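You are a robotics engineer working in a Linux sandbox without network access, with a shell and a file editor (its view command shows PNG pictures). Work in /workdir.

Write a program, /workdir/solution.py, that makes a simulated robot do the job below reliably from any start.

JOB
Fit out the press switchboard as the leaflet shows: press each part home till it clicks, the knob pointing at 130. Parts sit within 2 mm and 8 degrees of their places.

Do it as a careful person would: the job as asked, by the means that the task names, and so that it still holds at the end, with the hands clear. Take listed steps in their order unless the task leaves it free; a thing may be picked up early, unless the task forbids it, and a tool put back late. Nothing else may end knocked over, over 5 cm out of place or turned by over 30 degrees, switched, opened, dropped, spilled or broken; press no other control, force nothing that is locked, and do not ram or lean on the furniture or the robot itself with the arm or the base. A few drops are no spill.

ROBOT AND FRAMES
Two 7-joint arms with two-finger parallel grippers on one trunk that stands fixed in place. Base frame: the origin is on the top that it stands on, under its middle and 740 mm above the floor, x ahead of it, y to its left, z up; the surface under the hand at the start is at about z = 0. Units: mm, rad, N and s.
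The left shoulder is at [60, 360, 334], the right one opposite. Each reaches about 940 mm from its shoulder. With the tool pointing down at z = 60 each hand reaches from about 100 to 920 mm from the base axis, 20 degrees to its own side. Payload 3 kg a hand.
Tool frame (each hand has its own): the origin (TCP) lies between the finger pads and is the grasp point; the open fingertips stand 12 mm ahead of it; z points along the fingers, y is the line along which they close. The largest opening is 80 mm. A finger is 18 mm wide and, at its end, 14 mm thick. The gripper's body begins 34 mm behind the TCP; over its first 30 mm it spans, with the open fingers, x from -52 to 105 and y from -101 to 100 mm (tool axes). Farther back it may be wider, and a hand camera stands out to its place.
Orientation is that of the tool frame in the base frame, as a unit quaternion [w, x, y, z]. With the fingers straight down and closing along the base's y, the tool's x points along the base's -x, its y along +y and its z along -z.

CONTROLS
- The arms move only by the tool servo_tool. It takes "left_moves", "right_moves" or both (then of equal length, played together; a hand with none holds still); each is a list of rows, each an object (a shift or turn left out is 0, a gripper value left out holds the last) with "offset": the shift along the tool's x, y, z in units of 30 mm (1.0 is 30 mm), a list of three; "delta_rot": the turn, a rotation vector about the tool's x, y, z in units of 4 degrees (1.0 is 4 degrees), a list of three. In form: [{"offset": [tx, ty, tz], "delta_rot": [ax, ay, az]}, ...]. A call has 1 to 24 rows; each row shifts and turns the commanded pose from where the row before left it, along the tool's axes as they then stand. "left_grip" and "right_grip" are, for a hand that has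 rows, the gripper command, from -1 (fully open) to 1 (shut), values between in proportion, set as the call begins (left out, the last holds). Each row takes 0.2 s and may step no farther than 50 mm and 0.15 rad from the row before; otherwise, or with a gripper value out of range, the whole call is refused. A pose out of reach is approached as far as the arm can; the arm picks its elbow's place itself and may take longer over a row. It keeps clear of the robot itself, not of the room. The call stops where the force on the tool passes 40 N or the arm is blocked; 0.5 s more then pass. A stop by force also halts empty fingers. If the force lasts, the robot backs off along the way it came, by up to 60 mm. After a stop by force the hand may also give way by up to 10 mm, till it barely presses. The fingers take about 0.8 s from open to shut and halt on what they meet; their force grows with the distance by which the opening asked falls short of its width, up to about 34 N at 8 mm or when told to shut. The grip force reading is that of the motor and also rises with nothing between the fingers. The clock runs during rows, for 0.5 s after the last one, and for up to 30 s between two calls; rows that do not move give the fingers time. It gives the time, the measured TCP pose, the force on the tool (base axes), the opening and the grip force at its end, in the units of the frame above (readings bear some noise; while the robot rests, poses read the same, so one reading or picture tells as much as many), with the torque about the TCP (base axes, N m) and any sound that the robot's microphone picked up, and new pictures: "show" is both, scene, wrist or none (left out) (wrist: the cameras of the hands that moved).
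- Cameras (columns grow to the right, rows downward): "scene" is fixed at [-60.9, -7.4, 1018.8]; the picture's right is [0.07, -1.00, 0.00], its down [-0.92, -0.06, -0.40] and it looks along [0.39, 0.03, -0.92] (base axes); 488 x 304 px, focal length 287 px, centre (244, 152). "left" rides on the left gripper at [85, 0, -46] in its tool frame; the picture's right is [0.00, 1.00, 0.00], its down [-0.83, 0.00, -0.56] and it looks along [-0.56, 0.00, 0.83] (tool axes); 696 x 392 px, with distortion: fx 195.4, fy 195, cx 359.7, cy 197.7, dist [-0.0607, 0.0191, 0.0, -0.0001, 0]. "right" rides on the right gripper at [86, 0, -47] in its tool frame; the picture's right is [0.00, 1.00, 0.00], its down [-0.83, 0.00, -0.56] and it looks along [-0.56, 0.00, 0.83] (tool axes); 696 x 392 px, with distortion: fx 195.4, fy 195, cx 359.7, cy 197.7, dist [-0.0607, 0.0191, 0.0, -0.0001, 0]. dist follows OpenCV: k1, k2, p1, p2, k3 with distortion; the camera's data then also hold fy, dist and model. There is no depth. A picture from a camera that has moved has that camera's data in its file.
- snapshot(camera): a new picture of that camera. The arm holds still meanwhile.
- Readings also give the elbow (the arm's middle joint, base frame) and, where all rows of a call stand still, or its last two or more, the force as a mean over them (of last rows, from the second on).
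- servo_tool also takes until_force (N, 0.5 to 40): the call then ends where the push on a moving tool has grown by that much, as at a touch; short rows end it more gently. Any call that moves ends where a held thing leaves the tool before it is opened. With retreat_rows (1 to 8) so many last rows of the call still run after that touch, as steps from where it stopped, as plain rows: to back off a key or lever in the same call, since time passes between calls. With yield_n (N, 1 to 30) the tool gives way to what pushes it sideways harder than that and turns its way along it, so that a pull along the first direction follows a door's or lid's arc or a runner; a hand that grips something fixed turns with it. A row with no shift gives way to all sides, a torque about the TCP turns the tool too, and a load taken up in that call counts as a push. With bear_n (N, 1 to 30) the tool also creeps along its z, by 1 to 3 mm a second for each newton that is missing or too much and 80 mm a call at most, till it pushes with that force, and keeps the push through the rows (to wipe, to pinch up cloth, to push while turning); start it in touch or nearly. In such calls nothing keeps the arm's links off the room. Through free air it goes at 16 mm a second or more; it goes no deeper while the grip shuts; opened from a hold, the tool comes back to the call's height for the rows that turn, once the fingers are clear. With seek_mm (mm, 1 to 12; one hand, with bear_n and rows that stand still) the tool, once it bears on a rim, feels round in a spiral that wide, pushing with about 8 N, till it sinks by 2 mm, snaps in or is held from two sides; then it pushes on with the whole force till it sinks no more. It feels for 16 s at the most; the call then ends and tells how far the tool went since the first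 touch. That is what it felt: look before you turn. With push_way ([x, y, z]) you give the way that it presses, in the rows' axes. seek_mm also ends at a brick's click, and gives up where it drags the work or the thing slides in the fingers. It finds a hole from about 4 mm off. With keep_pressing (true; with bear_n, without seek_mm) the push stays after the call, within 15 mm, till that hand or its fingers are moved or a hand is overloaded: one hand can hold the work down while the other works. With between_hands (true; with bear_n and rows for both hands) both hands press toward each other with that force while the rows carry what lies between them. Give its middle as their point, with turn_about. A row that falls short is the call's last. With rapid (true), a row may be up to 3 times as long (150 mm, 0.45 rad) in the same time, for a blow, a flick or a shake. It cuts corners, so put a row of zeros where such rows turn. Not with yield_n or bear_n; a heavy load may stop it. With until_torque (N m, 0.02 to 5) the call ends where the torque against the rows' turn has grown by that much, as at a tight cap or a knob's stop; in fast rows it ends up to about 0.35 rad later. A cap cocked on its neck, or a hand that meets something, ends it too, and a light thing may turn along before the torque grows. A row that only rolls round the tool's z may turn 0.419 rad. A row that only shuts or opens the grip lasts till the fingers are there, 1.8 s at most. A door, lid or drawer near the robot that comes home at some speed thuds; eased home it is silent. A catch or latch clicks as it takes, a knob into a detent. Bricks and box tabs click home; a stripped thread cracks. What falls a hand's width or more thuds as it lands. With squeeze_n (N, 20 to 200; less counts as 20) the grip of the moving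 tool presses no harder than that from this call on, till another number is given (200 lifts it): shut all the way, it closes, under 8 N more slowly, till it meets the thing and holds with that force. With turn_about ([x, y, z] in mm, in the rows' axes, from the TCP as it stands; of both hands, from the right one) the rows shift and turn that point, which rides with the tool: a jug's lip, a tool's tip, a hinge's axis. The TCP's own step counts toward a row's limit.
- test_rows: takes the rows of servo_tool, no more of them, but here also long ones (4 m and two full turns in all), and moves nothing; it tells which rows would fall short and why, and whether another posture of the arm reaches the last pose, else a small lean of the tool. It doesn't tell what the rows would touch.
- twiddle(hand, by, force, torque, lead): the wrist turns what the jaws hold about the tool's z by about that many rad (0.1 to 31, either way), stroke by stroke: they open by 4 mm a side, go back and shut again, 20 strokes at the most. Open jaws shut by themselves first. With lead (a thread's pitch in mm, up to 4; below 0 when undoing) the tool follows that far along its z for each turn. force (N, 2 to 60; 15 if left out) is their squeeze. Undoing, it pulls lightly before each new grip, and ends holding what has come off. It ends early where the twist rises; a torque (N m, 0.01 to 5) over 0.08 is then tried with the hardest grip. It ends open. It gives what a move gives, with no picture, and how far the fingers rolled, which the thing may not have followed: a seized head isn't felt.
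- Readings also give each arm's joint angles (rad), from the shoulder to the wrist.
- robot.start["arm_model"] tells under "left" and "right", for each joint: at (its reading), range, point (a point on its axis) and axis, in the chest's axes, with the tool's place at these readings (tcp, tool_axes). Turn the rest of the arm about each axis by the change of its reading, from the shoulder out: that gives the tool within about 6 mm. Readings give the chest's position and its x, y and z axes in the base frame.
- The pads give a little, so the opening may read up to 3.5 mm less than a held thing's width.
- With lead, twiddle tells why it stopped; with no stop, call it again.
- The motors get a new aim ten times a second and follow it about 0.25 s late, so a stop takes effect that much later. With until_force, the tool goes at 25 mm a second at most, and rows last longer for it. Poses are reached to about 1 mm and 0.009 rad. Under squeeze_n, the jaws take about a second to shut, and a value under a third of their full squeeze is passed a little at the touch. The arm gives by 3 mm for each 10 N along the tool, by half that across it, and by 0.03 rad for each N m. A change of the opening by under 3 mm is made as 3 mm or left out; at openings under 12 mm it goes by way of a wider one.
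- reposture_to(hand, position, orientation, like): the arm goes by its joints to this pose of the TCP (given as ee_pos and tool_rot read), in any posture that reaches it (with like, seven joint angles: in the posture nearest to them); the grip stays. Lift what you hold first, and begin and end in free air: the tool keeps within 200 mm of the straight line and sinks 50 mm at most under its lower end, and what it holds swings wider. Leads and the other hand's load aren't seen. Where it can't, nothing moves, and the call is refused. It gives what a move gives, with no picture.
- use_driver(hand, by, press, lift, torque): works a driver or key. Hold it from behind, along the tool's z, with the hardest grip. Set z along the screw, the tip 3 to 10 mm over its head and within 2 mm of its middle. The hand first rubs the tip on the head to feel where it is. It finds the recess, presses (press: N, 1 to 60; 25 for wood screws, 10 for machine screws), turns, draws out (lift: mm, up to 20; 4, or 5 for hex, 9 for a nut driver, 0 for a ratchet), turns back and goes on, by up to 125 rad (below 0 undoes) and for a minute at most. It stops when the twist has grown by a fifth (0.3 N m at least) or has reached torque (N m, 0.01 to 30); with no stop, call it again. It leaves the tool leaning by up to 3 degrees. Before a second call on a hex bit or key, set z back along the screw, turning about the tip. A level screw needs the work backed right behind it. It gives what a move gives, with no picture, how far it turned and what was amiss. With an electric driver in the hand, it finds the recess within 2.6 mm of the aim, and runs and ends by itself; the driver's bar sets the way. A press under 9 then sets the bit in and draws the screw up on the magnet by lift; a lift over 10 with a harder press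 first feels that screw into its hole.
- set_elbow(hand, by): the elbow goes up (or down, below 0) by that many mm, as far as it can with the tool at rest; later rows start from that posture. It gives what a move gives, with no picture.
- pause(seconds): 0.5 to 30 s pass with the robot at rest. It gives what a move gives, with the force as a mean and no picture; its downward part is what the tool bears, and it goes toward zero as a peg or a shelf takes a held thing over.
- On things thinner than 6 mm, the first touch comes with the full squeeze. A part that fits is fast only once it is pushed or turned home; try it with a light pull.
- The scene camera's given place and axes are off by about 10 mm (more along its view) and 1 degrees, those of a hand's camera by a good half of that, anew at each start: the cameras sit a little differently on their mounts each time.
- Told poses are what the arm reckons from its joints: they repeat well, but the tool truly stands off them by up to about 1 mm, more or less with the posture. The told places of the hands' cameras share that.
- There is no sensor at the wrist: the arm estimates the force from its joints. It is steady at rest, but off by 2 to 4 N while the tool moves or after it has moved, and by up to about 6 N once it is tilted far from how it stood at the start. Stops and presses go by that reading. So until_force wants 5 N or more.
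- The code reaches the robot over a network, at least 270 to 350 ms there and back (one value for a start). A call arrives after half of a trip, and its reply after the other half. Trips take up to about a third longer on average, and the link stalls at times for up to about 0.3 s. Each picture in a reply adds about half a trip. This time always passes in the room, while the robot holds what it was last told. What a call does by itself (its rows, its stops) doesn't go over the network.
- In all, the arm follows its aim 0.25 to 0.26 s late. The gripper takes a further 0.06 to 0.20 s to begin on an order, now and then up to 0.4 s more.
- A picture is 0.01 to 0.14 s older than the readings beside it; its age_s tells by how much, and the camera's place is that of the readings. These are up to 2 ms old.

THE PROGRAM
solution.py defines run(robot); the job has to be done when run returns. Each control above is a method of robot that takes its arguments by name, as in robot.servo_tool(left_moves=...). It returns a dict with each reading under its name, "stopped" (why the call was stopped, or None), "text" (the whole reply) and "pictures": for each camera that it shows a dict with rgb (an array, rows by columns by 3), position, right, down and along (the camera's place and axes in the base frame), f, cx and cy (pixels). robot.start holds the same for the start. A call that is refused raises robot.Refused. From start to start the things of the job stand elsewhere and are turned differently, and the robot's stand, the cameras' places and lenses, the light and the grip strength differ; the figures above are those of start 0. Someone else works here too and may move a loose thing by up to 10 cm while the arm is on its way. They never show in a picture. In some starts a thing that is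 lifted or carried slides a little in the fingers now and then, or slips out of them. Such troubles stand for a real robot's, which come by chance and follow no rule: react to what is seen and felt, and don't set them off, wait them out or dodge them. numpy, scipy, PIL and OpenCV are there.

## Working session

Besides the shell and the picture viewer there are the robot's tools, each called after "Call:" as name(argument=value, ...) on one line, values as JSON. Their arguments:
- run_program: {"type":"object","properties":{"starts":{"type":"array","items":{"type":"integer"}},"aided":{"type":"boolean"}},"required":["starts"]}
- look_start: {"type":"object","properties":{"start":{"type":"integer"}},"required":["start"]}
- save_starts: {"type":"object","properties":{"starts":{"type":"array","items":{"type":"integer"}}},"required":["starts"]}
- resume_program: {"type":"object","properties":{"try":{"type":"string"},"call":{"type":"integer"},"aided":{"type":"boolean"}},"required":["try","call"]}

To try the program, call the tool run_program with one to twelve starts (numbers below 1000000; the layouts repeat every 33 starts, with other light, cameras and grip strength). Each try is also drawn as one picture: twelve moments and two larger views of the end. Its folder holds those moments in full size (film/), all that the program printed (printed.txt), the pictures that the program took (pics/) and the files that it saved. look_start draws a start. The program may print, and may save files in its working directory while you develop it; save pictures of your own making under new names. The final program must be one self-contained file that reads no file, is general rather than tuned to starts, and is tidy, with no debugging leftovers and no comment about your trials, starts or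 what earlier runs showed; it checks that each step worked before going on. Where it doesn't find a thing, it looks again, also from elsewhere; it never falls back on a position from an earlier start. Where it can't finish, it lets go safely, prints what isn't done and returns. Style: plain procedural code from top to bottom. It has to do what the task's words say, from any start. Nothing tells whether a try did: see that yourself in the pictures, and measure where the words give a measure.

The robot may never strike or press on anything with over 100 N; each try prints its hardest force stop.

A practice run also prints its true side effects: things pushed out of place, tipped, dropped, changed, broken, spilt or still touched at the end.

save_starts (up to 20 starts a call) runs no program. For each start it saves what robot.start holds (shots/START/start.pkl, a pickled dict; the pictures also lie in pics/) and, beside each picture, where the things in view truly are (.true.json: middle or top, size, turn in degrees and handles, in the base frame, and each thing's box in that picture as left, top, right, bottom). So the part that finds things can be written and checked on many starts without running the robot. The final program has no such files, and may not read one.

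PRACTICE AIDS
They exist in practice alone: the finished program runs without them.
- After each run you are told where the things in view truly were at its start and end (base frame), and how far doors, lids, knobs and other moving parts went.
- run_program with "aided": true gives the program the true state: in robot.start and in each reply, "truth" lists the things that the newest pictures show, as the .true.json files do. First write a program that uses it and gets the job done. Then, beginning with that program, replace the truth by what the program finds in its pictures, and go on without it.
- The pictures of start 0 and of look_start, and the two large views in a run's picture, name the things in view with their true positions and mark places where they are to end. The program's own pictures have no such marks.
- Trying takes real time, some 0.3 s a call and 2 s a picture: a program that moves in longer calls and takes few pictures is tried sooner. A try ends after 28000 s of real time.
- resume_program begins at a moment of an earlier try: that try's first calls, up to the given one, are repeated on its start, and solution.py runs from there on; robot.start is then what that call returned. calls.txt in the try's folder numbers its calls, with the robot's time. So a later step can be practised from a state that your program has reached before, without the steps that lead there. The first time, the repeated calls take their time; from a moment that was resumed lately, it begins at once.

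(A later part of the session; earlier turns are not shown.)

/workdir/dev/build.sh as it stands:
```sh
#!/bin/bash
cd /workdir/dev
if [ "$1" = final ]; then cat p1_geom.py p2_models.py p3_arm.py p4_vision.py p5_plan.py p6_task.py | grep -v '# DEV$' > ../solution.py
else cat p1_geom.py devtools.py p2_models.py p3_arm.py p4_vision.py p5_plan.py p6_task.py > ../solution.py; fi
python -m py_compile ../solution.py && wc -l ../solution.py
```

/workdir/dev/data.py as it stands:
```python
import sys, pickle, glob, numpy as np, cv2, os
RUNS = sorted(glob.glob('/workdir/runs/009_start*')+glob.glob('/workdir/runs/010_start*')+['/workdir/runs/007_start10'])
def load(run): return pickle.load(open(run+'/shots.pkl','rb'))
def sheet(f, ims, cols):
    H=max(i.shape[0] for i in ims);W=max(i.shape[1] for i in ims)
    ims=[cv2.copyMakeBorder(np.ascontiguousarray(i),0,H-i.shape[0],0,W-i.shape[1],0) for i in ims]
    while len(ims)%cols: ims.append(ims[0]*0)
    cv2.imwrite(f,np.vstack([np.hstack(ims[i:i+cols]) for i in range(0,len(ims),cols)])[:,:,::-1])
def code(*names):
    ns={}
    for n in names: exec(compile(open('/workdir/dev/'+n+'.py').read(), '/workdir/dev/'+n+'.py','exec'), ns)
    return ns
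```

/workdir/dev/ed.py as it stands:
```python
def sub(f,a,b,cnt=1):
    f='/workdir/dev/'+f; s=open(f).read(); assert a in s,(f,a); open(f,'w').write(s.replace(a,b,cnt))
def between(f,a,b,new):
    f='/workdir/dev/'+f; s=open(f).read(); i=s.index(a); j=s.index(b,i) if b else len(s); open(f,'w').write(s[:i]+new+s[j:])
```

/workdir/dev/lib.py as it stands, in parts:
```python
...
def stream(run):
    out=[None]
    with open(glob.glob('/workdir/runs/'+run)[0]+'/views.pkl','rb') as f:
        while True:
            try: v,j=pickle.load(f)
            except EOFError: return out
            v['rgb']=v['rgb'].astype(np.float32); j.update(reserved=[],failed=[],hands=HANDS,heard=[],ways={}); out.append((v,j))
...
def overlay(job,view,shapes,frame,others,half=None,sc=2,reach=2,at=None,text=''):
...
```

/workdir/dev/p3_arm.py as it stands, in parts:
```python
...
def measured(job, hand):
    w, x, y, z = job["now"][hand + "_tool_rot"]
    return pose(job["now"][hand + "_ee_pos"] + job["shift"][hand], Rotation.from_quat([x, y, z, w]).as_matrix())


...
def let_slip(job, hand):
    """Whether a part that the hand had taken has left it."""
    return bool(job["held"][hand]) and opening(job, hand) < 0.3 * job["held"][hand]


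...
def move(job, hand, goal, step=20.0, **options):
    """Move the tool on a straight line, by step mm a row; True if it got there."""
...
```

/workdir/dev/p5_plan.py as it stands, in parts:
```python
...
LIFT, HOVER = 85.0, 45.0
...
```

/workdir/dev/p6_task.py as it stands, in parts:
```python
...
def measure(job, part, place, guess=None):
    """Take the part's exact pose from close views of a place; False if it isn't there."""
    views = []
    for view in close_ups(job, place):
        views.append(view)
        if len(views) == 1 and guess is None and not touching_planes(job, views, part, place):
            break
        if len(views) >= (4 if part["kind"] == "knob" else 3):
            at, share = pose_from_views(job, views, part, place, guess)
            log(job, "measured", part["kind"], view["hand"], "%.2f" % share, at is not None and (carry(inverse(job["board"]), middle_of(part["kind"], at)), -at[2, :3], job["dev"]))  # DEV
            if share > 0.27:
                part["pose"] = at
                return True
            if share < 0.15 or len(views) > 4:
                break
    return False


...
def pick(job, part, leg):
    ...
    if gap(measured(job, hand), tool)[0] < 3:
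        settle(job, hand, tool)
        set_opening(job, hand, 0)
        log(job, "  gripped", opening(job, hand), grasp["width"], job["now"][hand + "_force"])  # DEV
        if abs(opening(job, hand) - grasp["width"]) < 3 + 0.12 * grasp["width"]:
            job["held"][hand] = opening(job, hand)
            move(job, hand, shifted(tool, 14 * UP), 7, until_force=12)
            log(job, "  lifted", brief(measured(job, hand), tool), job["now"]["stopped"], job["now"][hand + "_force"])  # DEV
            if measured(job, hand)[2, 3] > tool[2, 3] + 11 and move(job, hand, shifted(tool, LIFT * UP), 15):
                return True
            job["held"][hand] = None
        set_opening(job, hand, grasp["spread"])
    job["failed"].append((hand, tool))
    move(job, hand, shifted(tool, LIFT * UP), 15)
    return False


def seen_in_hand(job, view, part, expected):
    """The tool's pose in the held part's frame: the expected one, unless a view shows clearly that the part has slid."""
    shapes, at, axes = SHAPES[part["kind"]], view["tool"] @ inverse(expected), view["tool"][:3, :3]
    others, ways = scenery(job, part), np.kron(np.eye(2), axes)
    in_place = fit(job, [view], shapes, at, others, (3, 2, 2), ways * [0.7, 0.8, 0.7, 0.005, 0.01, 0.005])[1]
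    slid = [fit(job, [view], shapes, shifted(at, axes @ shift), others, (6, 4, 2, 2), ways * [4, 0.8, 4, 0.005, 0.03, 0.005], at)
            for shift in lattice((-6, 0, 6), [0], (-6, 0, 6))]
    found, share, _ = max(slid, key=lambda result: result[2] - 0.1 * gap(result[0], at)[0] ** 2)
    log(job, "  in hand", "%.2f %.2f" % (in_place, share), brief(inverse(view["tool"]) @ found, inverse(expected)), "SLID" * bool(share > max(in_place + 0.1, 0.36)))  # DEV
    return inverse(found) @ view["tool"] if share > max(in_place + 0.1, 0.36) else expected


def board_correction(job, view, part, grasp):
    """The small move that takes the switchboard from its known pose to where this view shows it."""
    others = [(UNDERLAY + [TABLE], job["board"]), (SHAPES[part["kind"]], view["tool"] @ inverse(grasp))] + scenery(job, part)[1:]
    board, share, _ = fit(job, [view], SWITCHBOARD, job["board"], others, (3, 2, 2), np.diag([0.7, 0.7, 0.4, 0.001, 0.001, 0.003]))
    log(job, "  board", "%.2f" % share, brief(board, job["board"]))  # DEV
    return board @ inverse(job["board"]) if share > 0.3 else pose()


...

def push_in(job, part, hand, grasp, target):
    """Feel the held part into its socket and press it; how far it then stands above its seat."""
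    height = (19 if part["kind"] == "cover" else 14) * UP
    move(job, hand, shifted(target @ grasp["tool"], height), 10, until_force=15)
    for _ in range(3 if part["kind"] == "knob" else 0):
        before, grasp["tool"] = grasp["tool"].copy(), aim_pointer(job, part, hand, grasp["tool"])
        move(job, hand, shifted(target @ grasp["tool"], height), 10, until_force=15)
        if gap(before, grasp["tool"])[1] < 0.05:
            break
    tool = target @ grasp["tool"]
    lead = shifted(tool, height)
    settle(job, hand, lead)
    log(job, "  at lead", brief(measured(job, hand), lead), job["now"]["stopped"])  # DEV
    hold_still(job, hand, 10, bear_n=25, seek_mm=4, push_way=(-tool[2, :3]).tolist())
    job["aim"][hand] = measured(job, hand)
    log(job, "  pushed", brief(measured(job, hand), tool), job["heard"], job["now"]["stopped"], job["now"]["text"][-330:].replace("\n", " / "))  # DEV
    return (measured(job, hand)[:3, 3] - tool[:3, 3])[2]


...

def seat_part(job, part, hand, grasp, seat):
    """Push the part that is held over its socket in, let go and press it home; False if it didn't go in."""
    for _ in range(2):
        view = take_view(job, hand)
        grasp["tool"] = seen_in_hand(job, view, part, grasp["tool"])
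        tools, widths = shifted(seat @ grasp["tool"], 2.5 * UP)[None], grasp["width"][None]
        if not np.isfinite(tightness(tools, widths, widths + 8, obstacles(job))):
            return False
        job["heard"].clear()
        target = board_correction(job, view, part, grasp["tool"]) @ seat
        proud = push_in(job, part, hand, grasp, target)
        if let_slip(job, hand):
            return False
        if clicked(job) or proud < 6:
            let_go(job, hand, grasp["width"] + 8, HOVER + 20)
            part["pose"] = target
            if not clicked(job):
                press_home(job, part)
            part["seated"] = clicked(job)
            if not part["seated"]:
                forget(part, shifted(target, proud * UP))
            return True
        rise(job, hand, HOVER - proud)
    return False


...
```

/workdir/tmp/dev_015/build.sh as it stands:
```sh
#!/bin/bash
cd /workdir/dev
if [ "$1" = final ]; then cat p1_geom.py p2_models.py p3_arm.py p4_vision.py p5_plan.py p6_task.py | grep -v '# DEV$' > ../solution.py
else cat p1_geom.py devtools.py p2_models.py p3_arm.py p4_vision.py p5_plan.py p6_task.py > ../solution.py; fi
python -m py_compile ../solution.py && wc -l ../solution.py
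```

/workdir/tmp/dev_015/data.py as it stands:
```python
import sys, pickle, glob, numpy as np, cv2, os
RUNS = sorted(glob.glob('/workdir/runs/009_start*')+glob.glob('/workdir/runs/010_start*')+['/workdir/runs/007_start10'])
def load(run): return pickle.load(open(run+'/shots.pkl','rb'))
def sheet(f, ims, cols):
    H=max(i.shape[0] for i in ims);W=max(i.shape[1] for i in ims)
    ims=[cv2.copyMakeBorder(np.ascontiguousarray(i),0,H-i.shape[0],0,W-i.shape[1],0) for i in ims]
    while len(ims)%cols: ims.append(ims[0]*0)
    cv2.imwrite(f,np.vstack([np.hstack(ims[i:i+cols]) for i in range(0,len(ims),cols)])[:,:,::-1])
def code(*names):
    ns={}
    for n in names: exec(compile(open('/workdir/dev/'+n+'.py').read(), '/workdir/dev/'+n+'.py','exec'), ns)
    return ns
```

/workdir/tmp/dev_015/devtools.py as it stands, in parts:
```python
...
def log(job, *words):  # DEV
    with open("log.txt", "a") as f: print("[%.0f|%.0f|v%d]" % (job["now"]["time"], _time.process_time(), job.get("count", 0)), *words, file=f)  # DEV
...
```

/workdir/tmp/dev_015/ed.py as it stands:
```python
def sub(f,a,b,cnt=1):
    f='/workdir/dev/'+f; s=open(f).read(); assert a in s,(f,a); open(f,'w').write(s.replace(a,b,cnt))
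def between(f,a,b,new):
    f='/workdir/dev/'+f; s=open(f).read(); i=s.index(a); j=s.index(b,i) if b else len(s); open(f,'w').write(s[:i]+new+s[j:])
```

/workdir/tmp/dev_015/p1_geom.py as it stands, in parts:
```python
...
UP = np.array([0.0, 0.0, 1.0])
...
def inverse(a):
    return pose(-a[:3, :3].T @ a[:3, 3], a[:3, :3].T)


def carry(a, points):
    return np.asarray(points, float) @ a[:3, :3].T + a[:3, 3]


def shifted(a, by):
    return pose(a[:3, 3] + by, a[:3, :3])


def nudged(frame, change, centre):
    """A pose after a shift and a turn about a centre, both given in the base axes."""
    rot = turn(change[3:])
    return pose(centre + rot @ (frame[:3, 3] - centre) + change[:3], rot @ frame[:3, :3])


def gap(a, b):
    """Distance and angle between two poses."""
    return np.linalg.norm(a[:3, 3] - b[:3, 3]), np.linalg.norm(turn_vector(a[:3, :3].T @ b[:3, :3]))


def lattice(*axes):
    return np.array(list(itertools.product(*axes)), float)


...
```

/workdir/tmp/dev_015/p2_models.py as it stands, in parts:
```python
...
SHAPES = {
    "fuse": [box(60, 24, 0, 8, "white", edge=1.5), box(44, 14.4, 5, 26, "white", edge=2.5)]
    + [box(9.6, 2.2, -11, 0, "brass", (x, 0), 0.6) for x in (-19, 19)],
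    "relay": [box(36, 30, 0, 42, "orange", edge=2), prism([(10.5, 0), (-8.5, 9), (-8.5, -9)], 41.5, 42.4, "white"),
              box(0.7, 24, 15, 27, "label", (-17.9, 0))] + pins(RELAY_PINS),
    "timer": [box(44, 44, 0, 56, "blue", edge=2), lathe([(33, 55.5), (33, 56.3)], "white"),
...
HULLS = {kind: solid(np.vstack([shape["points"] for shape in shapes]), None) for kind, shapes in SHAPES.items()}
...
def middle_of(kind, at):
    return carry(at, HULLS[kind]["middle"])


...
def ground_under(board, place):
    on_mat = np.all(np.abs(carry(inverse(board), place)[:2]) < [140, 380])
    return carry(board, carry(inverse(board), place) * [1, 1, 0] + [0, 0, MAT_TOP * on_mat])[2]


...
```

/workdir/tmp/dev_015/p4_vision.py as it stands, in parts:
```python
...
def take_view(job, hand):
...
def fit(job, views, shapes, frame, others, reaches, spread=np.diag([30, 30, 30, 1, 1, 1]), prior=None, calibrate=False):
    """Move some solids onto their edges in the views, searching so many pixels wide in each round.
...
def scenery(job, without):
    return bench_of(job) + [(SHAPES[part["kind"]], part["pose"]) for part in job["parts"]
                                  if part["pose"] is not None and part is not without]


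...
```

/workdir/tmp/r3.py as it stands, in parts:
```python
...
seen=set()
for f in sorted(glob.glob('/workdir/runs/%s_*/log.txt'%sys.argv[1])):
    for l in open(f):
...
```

View /workdir/tmp/a.png

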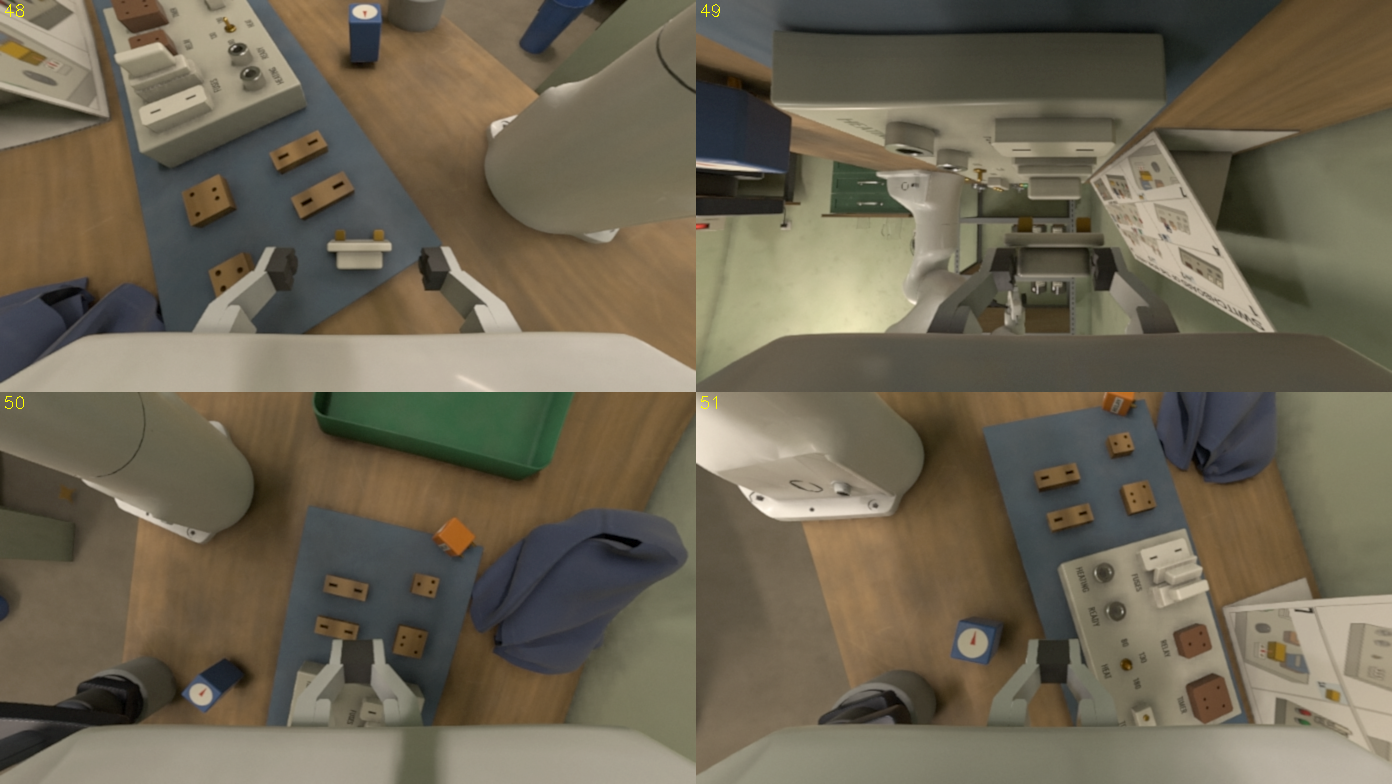

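```bash
cd /workdir; python - <<'EOF'
import glob,re,numpy as np
np.set_printoptions(precision=1,suppress=True,linewidth=200)
allr=[]
for f in sorted(glob.glob('runs/018_*/log.txt')):
    L=open(f).read().splitlines(); kind=None; R={'left':[],'right':[]}
    for i,l in enumerate(L):
        m=re.search(r'plans (.*?) \[',l)
        if m: kind=m.group(1)
        if 'in hand' in l:
            p=next((x for x in L[i:i+14] if 'pushed' in x),'')
            h=re.search(r'\((left|right) hand',p)
            a=[float(x) for x in re.findall(r'-?\d+\.?\d*',l.split('in hand')[1])]
            if h and a[1]>0.33: R[h.group(1)].append((kind,a[2:5])); allr.append((kind,a[2:5]))
    for h in R:
        if R[h]: print(f[9:16],h[0],' '.join('%s%s'%(k[0]+k[-1],np.array(v)) for k,v in R[h]).replace('  ',' '))
for k in sorted({k for k,_ in allr}):
    v=np.array([x for kk,x in allr if kk==k]); print(k,len(v),np.median(v,0),v.std(0))
EOF
```

```text
start0/ l fe[0.3 0.6 0.3]
start11 l fe[0.7 0.2 0.8] fe[-1.  0.2 -0.6] tr[-1.4 0.2 -1.4] rp[ 0.2 0.3 -0.3] cr[-1.2 0.3 0.1]
start11 r ry[-0.6 0.2 -0.2] gp[ 0.9 0.1 -0.8] kb[-1.8 0.2 4.3]
start12 l fe[ 0.1 -0.5 -0.4] fe[ 1.3 -0.4 -0.8] ry[-0.2 -0.4 0. ] tr[ 0.2 -0.4 0.3] rp[-5. -0.7 3.8] cr[-0. -0.3 0.4]
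start12 r gp[-2.9 -0.5 2.8] kb[-1.1 -0.4 0.7]
start13 l fe[-0.3 0.1 -0.2] rp[-0.7 0. -0. ]
start13 r ry[-2.3 0.1 -0.5] gp[-1.4 0.2 -0.1] kb[-1.7 -0.  0.5] cr[ 0.2 -0.3 -0.1]
start14 l fe[1.3 0.7 0.2] fe[1.9 0.8 0.1] ry[-0.6 0.9 -1.2] tr[-1.4 0.9 -0.6] rp[ 2.  0.8 -2.1] gp[ 0.8 1. -1.2] kb[ 0.  0.8 -0.5] cr[-2.1 0.8 0.9]
start15 r ry[-1.5 -1.1 2.1] tr[-0.6 -0.7 0.2] rp[-0.3 -0.7 0.7] kb[-1. -0.7 1.5] cr[-1.7 -0.3 -0.4]
start18 l fe[ 1.4 0.2 -0.2]
start19 l fe[0.4 0.6 0. ] ry[-0.7 0.4 -2. ] tr[1. 0.6 0.4] gp[-1.4 0.3 2.1] kb[-0.8 0.6 0.4]
start19 r rp[-0.1 -0.3 1.2] cr[-0.7 -0.4 -0.2]
start20 l rp[-2.8 0.3 3.2]
start20 r fe[-0.3 -0.4 -0.1] ry[-2.3 -0.3 -0.2] tr[-0.2 -0.5 -0. ] rp[-4.5 -0.1 2.3] gp[-1.3 -0.1 0.5] kb[-0.9 -0.2 0.1] cr[-0.2 -0.8 -0.4]
start21 r fe[-1.6 0.5 -0.9] fe[-1.9 0.4 -0.4] ry[-3.2 0.5 0.2] rp[-2.1 0.3 -0.6] gp[-1.2 0.3 -0.5] kb[-3.6 0.4 1.3] cr[-1.8 0.5 0.6]
start3/ l fe[-0.  0.6 0.4] fe[0.6 0.6 0.1] ry[0.2 0.7 0.7] cr[-2.2 0.6 -0.8]
start3/ r tr[ 1.2 -0.6 -0. ] rp[-1.1 -0.6 0.3] gp[-1.8 -0.7 -0.6] kb[-1.6 -0.7 0.4]
start9/ l fe[0.8 0.4 0.3] fe[-0.5 -0.2 -1.3] ry[0.1 0.5 0.6] tr[-2.  0.4 1.9] rp[-1.  0.2 -0.2] cr[-2.3 0.3 0.7]
start9/ r gp[3.1 0. 0.8] kb[0. 0.3 0. ]
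cover 10 [-1.4  0.   0. ] [0.9 0.5 0.5]
fuse 17 [ 0.3  0.4 -0.1] [1.  0.4 0.5]
green lamp 9 [-1.3  0.1 -0.1] [1.7 0.5 1.3]
knob 10 [-1.1  0.1  0.5] [1.  0.5 1.3]
red lamp 11 [-1.   0.   0.3] [2.  0.5 1.7]
relay 10 [-0.6  0.3 -0.1] [1.1 0.6 1.1]
timer 8 [-0.4 -0.1  0.1] [1.1 0.6 0.9]
```

```bash
cd /workdir; export OMP_NUM_THREADS=1 OPENBLAS_NUM_THREADS=1; cat tmp/ih.py | head -40; grep -n "" runs/018_start0/calls.txt | sed -n '175,200p' | cut -c1-220
```

```text
import sys; sys.path.insert(0,'/workdir/dev')
from lib import *
def chain(run,v0,kind,n):
    S=stream(run); ims=[]
    job=S[v0][1]; view=S[v0+1][0]
    part=min([p for p in job['parts'] if p['kind']==kind and p['pose'] is not None],key=lambda p:gap(p['pose'],view['tool'])[0])
    g0=g=inverse(part['pose'])@shifted(view['tool'],-LIFT*UP)
    for v in range(v0+1,v0+1+n):
        view,job=S[v]; p={'kind':kind}
        g=seen_in_hand(job,view,p,g)
        ims.append(np.vstack([overlay(job,view,SHAPES[kind],view['tool']@inverse(x),scenery(job,p),half=80,sc=1.5,at=middle_of(kind,view['tool']@inverse(g0)),text='%s v%d %s'%(run[4:],v,t)) for x,t in ((g0,'planned'),(g,'fit'))]))
    return ims
if __name__=='__main__':
    a=sys.argv[1:]
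    ims=sum([chain(a[i],int(a[i+1]),a[i+2],int(a[i+3])) for i in range(0,len(a),4)],[])
    cv2.imwrite('/workdir/tmp/o.png',cv2.cvtColor(np.hstack(ims),cv2.COLOR_RGB2BGR))
175:175 363.3 s reposture_to
176:176 363.6 s snapshot
177:177 366.4 s servo_tool
178:178 368.9 s servo_tool
179:179 369.8 s servo_tool
180:180 371.7 s servo_tool
181:181 373.1 s servo_tool
182:182 374.9 s servo_tool
183:183 377.0 s reposture_to
184:184 378.6 s reposture_to
185:185 380.0 s reposture_to
186:186 381.5 s reposture_to
187:187 383.2 s reposture_to
188:188 384.8 s reposture_to
189:189 387.2 s reposture_to
190:190 387.5 s snapshot
191:191 389.9 s servo_tool
192:192 401.2 s servo_tool
193:193 402.8 s servo_tool
194:194 406.4 s reposture_to
195:195 406.7 s snapshot
196:196 409.3 s reposture_to
197:197 409.6 s snapshot
198:198 412.5 s reposture_to
199:199 414.5 s reposture_to
200:200 416.7 s reposture_to
```

```bash
cd /workdir; export OMP_NUM_THREADS=1 OPENBLAS_NUM_THREADS=1; cat > tmp/a.py <<'EOF'
import sys; sys.path.insert(0,'/workdir/dev')
from lib import *
def one(run,vp,v,kind):
    S=stream(run)
    view,job=S[vp]
    part=min([p for p in job['parts'] if p['kind']==kind and p['pose'] is not None],key=lambda p:gap(p['pose'],view['tool'])[0])
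    g=inverse(part['pose'])@shifted(view['tool'],-LIFT*UP); print(g[:3,3],g[:3,2],g[:3,0])
    view,job=S[v]; p={'kind':kind}
    return overlay(job,view,SHAPES[kind],view['tool']@inverse(g),scenery(job,p),half=80,sc=3,at=middle_of(kind,view['tool']@inverse(g)),text=run)
ims=[one('018_start0',48,49,'fuse'),one('018_start19',61,62,'fuse'),one('018_start13',49,50,'fuse')]
cv2.imwrite('/workdir/tmp/a.png',np.hstack(ims)[...,::-1])
EOF
python tmp/a.py
```

```text
[-1.14 10.49 24.66] [ 0.   -0.79 -0.62] [ 0.    0.62 -0.79]
[ 2.15 10.87 22.28] [-0.   -0.97 -0.24] [ 0.   -0.24  0.97]
[ 1.05  9.51 22.18] [-0.   -0.98 -0.17] [ 0.   -0.17  0.98]
```

View /workdir/tmp/a.png

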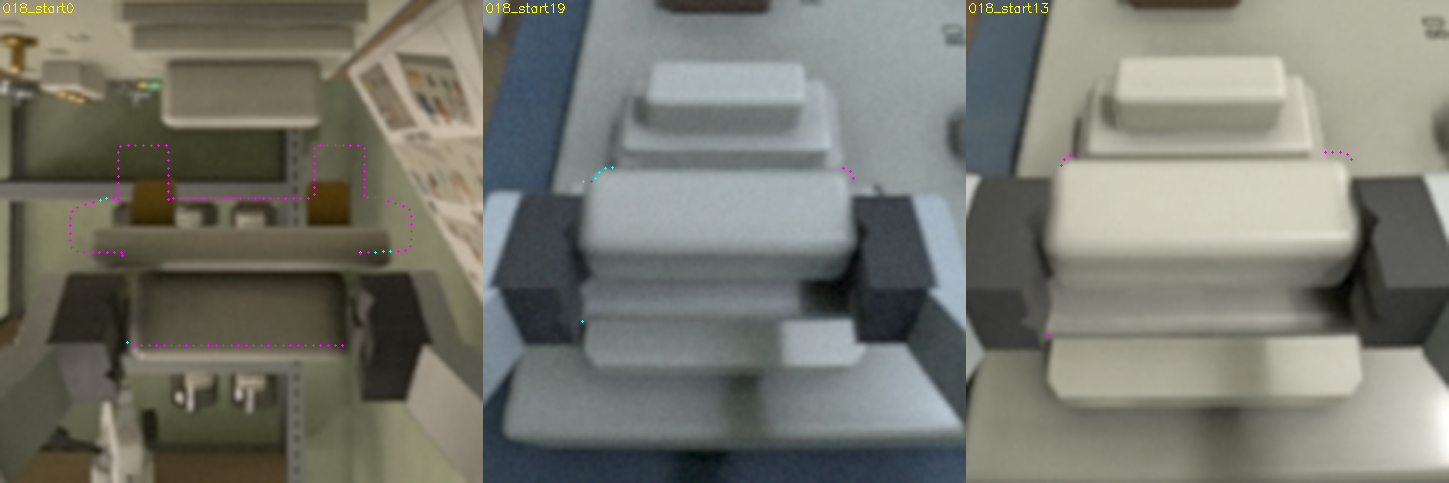

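```bash
cd /workdir; export OMP_NUM_THREADS=1 OPENBLAS_NUM_THREADS=1; cat > tmp/ih6.py <<'EOF'
import sys,os; sys.path.insert(0,'/workdir/dev')
from lib import *
from multiprocessing import Pool
def one(run):
    S=stream(run); out=[]
    L=open('/workdir/runs/'+run+'/log.txt').read().splitlines(); kind=None
    for l in L:
        m=re.search(r'plans (.*?) \[',l)
        if m: kind=m.group(1)
        if 'at pick' in l: vp=int(re.search(r'\|v(\d+)',l).group(1))
        if 'in hand' in l:
            v=int(re.search(r'\|v(\d+)',l).group(1))
            view,job=S[vp]
            part=min([p for p in job['parts'] if p['kind']==kind and p['pose'] is not None],key=lambda p:gap(p['pose'],view['tool'])[0])
            g=inverse(part['pose'])@shifted(view['tool'],-LIFT*UP)
            view,job=S[v]; at=view['tool']@inverse(g); axes=view['tool'][:3,:3]; ways=np.kron(np.eye(2),axes); others=scenery(job,{})
            res=[]
            for err in ([0,0,0,0],[7,0,0,0],[0,0,7,0],[0,0,0,.25],[0,0,0,-.25]):
                a=nudged(at,np.append(axes@err[:3],axes[:,1]*err[3]),view['tool'][:3,3]+3*axes[:,2])
                r=max((fit(job,[view],SHAPES[kind],shifted(a,axes@s),others,(3,2,2),ways*[1,0.8,1,0.005,0.01,0.005],a) for s in lattice((-1.5,1.5),[0],(-1.5,1.5))),key=lambda r:r[2])
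                res.append(r[1:])
            out.append((res[0][0],run,v,kind,' | '.join('%.2f %4.0f'%r for r in res),res))
    return out
if __name__=='__main__':
    R=sorted(sum(Pool(2).map(one,[os.path.basename(d) for d in glob.glob('/workdir/runs/018_*')]),[]))
    for r in R[:14]: print(*r[1:5])
    A=np.array([r[5] for r in R])
    for s,e in ((.2,-10),(.25,-8),(.25,-15)): print(s,e,((A[...,0]<s)&(A[...,1]<e)).mean(0))
EOF
python tmp/ih6.py
```

```text
018_start0 49 fuse 0.14  -45 | 0.12  -61 | 0.14  -49 | 0.11  -63 | 0.16  -39
018_start20 49 fuse 0.20   -1 | 0.16   -7 | 0.10   -8 | 0.13   -1 | 0.17    1
018_start15 49 fuse 0.20   -1 | 0.05  -13 | 0.04  -11 | 0.08   -7 | 0.19    2
018_start19 62 fuse 0.21    2 | 0.08  -18 | 0.00  -15 | 0.02  -13 | 0.25    4
018_start13 50 fuse 0.22    3 | 0.05  -17 | 0.00  -15 | 0.01  -12 | 0.28    5
018_start11 79 knob 0.24  -11 | 0.26   -6 | 0.44   46 | 0.34   15 | 0.23  -23
018_start20 64 red lamp 0.26    1 | 0.22   -2 | 0.13  -16 | 0.38   15 | 0.34   10
018_start15 65 green lamp 0.30    7 | 0.13  -21 | 0.09  -25 | 0.25   -2 | 0.24   -3
018_start15 43 fuse 0.31   10 | 0.19  -38 | 0.16  -46 | 0.22  -23 | 0.22  -23
018_start13 58 timer 0.32   16 | 0.22  -30 | 0.16  -73 | 0.08 -115 | 0.13  -64
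018_start21 57 timer 0.32   14 | 0.11  -74 | 0.17  -61 | 0.16  -62 | 0.18  -37
018_start20 59 red lamp 0.33   10 | 0.14  -18 | 0.18  -11 | 0.24   -3 | 0.41   19
018_start14 62 red lamp 0.34   10 | 0.20   -4 | 0.23   -1 | 0.35   10 | 0.29    5
018_start12 60 red lamp 0.36   11 | 0.14  -10 | 0.05  -21 | 0.47   22 | 0.32    8
0.2 -10 [0.01 0.56 0.81 0.07 0.09]
0.25 -8 [0.02 0.72 0.93 0.25 0.26]
0.25 -15 [0.01 0.66 0.84 0.2  0.24]
```

```bash
cd /workdir/dev; python - <<'EOF'
from ed import *
between('p6_task.py','def seen_in_hand(','def board_correction(','''def has_slid(job, view, part, grasp):
    """Whether a view shows that the held part no longer sits in the hand as it was taken."""
    at, axes = view["tool"] @ inverse(grasp), view["tool"][:3, :3]
    spread = np.kron(np.eye(2), axes) * [1, 0.8, 1, 0.005, 0.01, 0.005]
    fits = [fit(job, [view], SHAPES[part["kind"]], shifted(at, axes @ shift), scenery(job, part), (3, 2, 2), spread, at)
            for shift in lattice((-1.5, 1.5), [0], (-1.5, 1.5))]
    _, share, evidence = max(fits, key=lambda result: result[2])
    log(job, "  in hand", "%.2f %.0f" % (share, evidence), "SLID" * bool(share < 0.25 and evidence < -8))  # DEV
    return share < 0.25 and evidence < -8


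''')
sub('p6_task.py','''def push_in(job, part, hand, grasp, target):
    """Feel the held part into its socket and press it; how far it then stands above its seat."""''','''def feel_in(job, part, hand, grasp, target, width):
    """Feel the held part into its socket, searching so many mm wide; how far it then stands above its seat."""''')
sub('p6_task.py','bear_n=25, seek_mm=4,','bear_n=12, seek_mm=width,')
between('p6_task.py','def seat_part(','        if let_slip(job, hand):','''def seat_part(job, part, hand, grasp, seat):
    """Put the part that is held over its socket in, let go and press it home; False if it didn't go in."""
    for width in (4, 7):
        view = take_view(job, hand)
        if has_slid(job, view, part, grasp["tool"]):
            return False
        job["heard"].clear()
        target = board_correction(job, view, part, grasp["tool"]) @ seat
        proud = feel_in(job, part, hand, grasp, target, width)
''')
sub('p6_task.py','''            if measured(job, hand)[2, 3] > tool[2, 3] + 11 and move(job, hand, shifted(tool, LIFT * UP), 15):
                return True
''','''            if measured(job, hand)[2, 3] > tool[2, 3] + 10:
                move(job, hand, shifted(tool, LIFT * UP), 15)
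                return True
''')
sub('p6_task.py','''            if share > 0.27:
                part["pose"] = at
''','''            if share > 0.27:
                sunk = ground_under(job["board"], at[:3, 3]) - carry(at, HULLS[part["kind"]]["points"])[:, 2].min()
                part["pose"] = shifted(at, UP * sunk * (0 < sunk < 5))
''')
EOF
grep -n "def seat_part" -A26 p6_task.py; cd ..; dev/build.sh
```

```text
321:def seat_part(job, part, hand, grasp, seat):
322-    """Put the part that is held over its socket in, let go and press it home; False if it didn't go in."""
323-    for width in (4, 7):
324-        view = take_view(job, hand)
325-        if has_slid(job, view, part, grasp["tool"]):
326-            return False
327-        job["heard"].clear()
328-        target = board_correction(job, view, part, grasp["tool"]) @ seat
329-        proud = feel_in(job, part, hand, grasp, target, width)
330-        if let_slip(job, hand):
331-            return False
332-        if clicked(job) or proud < 6:
333-            let_go(job, hand, grasp["width"] + 8, HOVER + 20)
334-            part["pose"] = target
335-            if not clicked(job):
336-                press_home(job, part)
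337-            part["seated"] = clicked(job)
338-            if not part["seated"]:
339-                forget(part, shifted(target, proud * UP))
340-            return True
341-        rise(job, hand, HOVER - proud)
342-    return False
343-
344-
345-def deliver(job, part, leg):
346-    """Carry the held part to its target, and seat it or lay it down there; plan anew where that fails."""
347-    hand, grasp, first, may_seat = leg["hand"], leg["grasp"].copy(), leg, True
1770 ../solution.py
```

```bash
cd /workdir/dev; python - <<'EOF'
from ed import *
sub('p6_task.py','''                sunk = ground_under(job["board"], at[:3, 3]) - carry(at, HULLS[part["kind"]]["points"])[:, 2].min()
''','''                lowest = min(carry(at, HULLS[part["kind"]]["points"]), key=lambda point: point[2])
                sunk = ground_under(job["board"], lowest) - lowest[2]
''')
EOF
cd ..; dev/build.sh
cat > dev/sum.py <<'EOF'
"""sum.py NNN: short account of the unusual events in a batch of runs"""
import sys,glob,re
pat=sys.argv[2] if len(sys.argv)>2 else r"gave up|SLID|replan|no path|glide failed|swing stopped|passed its limit|'none'|plans \w+( lamp)? \[\]|clearing|pushing|left the tool|Traceback|stuck"
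for f in sorted(glob.glob('/workdir/runs/%s_*/log.txt'%sys.argv[1]),key=lambda f:int(re.search(r'start(\d+)',f).group(1))):
    L=open(f).read().splitlines()
    print('==',f.split('/')[-2],'picks',sum('lifted' in l for l in L),'inserts',sum('at lead' in l for l in L),'presses',sum('pressed' in l for l in L),'refused',sum('refused' in l for l in L),L[-1].split(']')[0]+']',open(f.replace('log.txt','printed.txt')).read().strip()[-70:])
    for l in [l for l in L if re.search(pat,l)][:12]: print('   ',' '.join(l.replace('array(','').split())[:170])
EOF
```

```text
1771 ../solution.py
```

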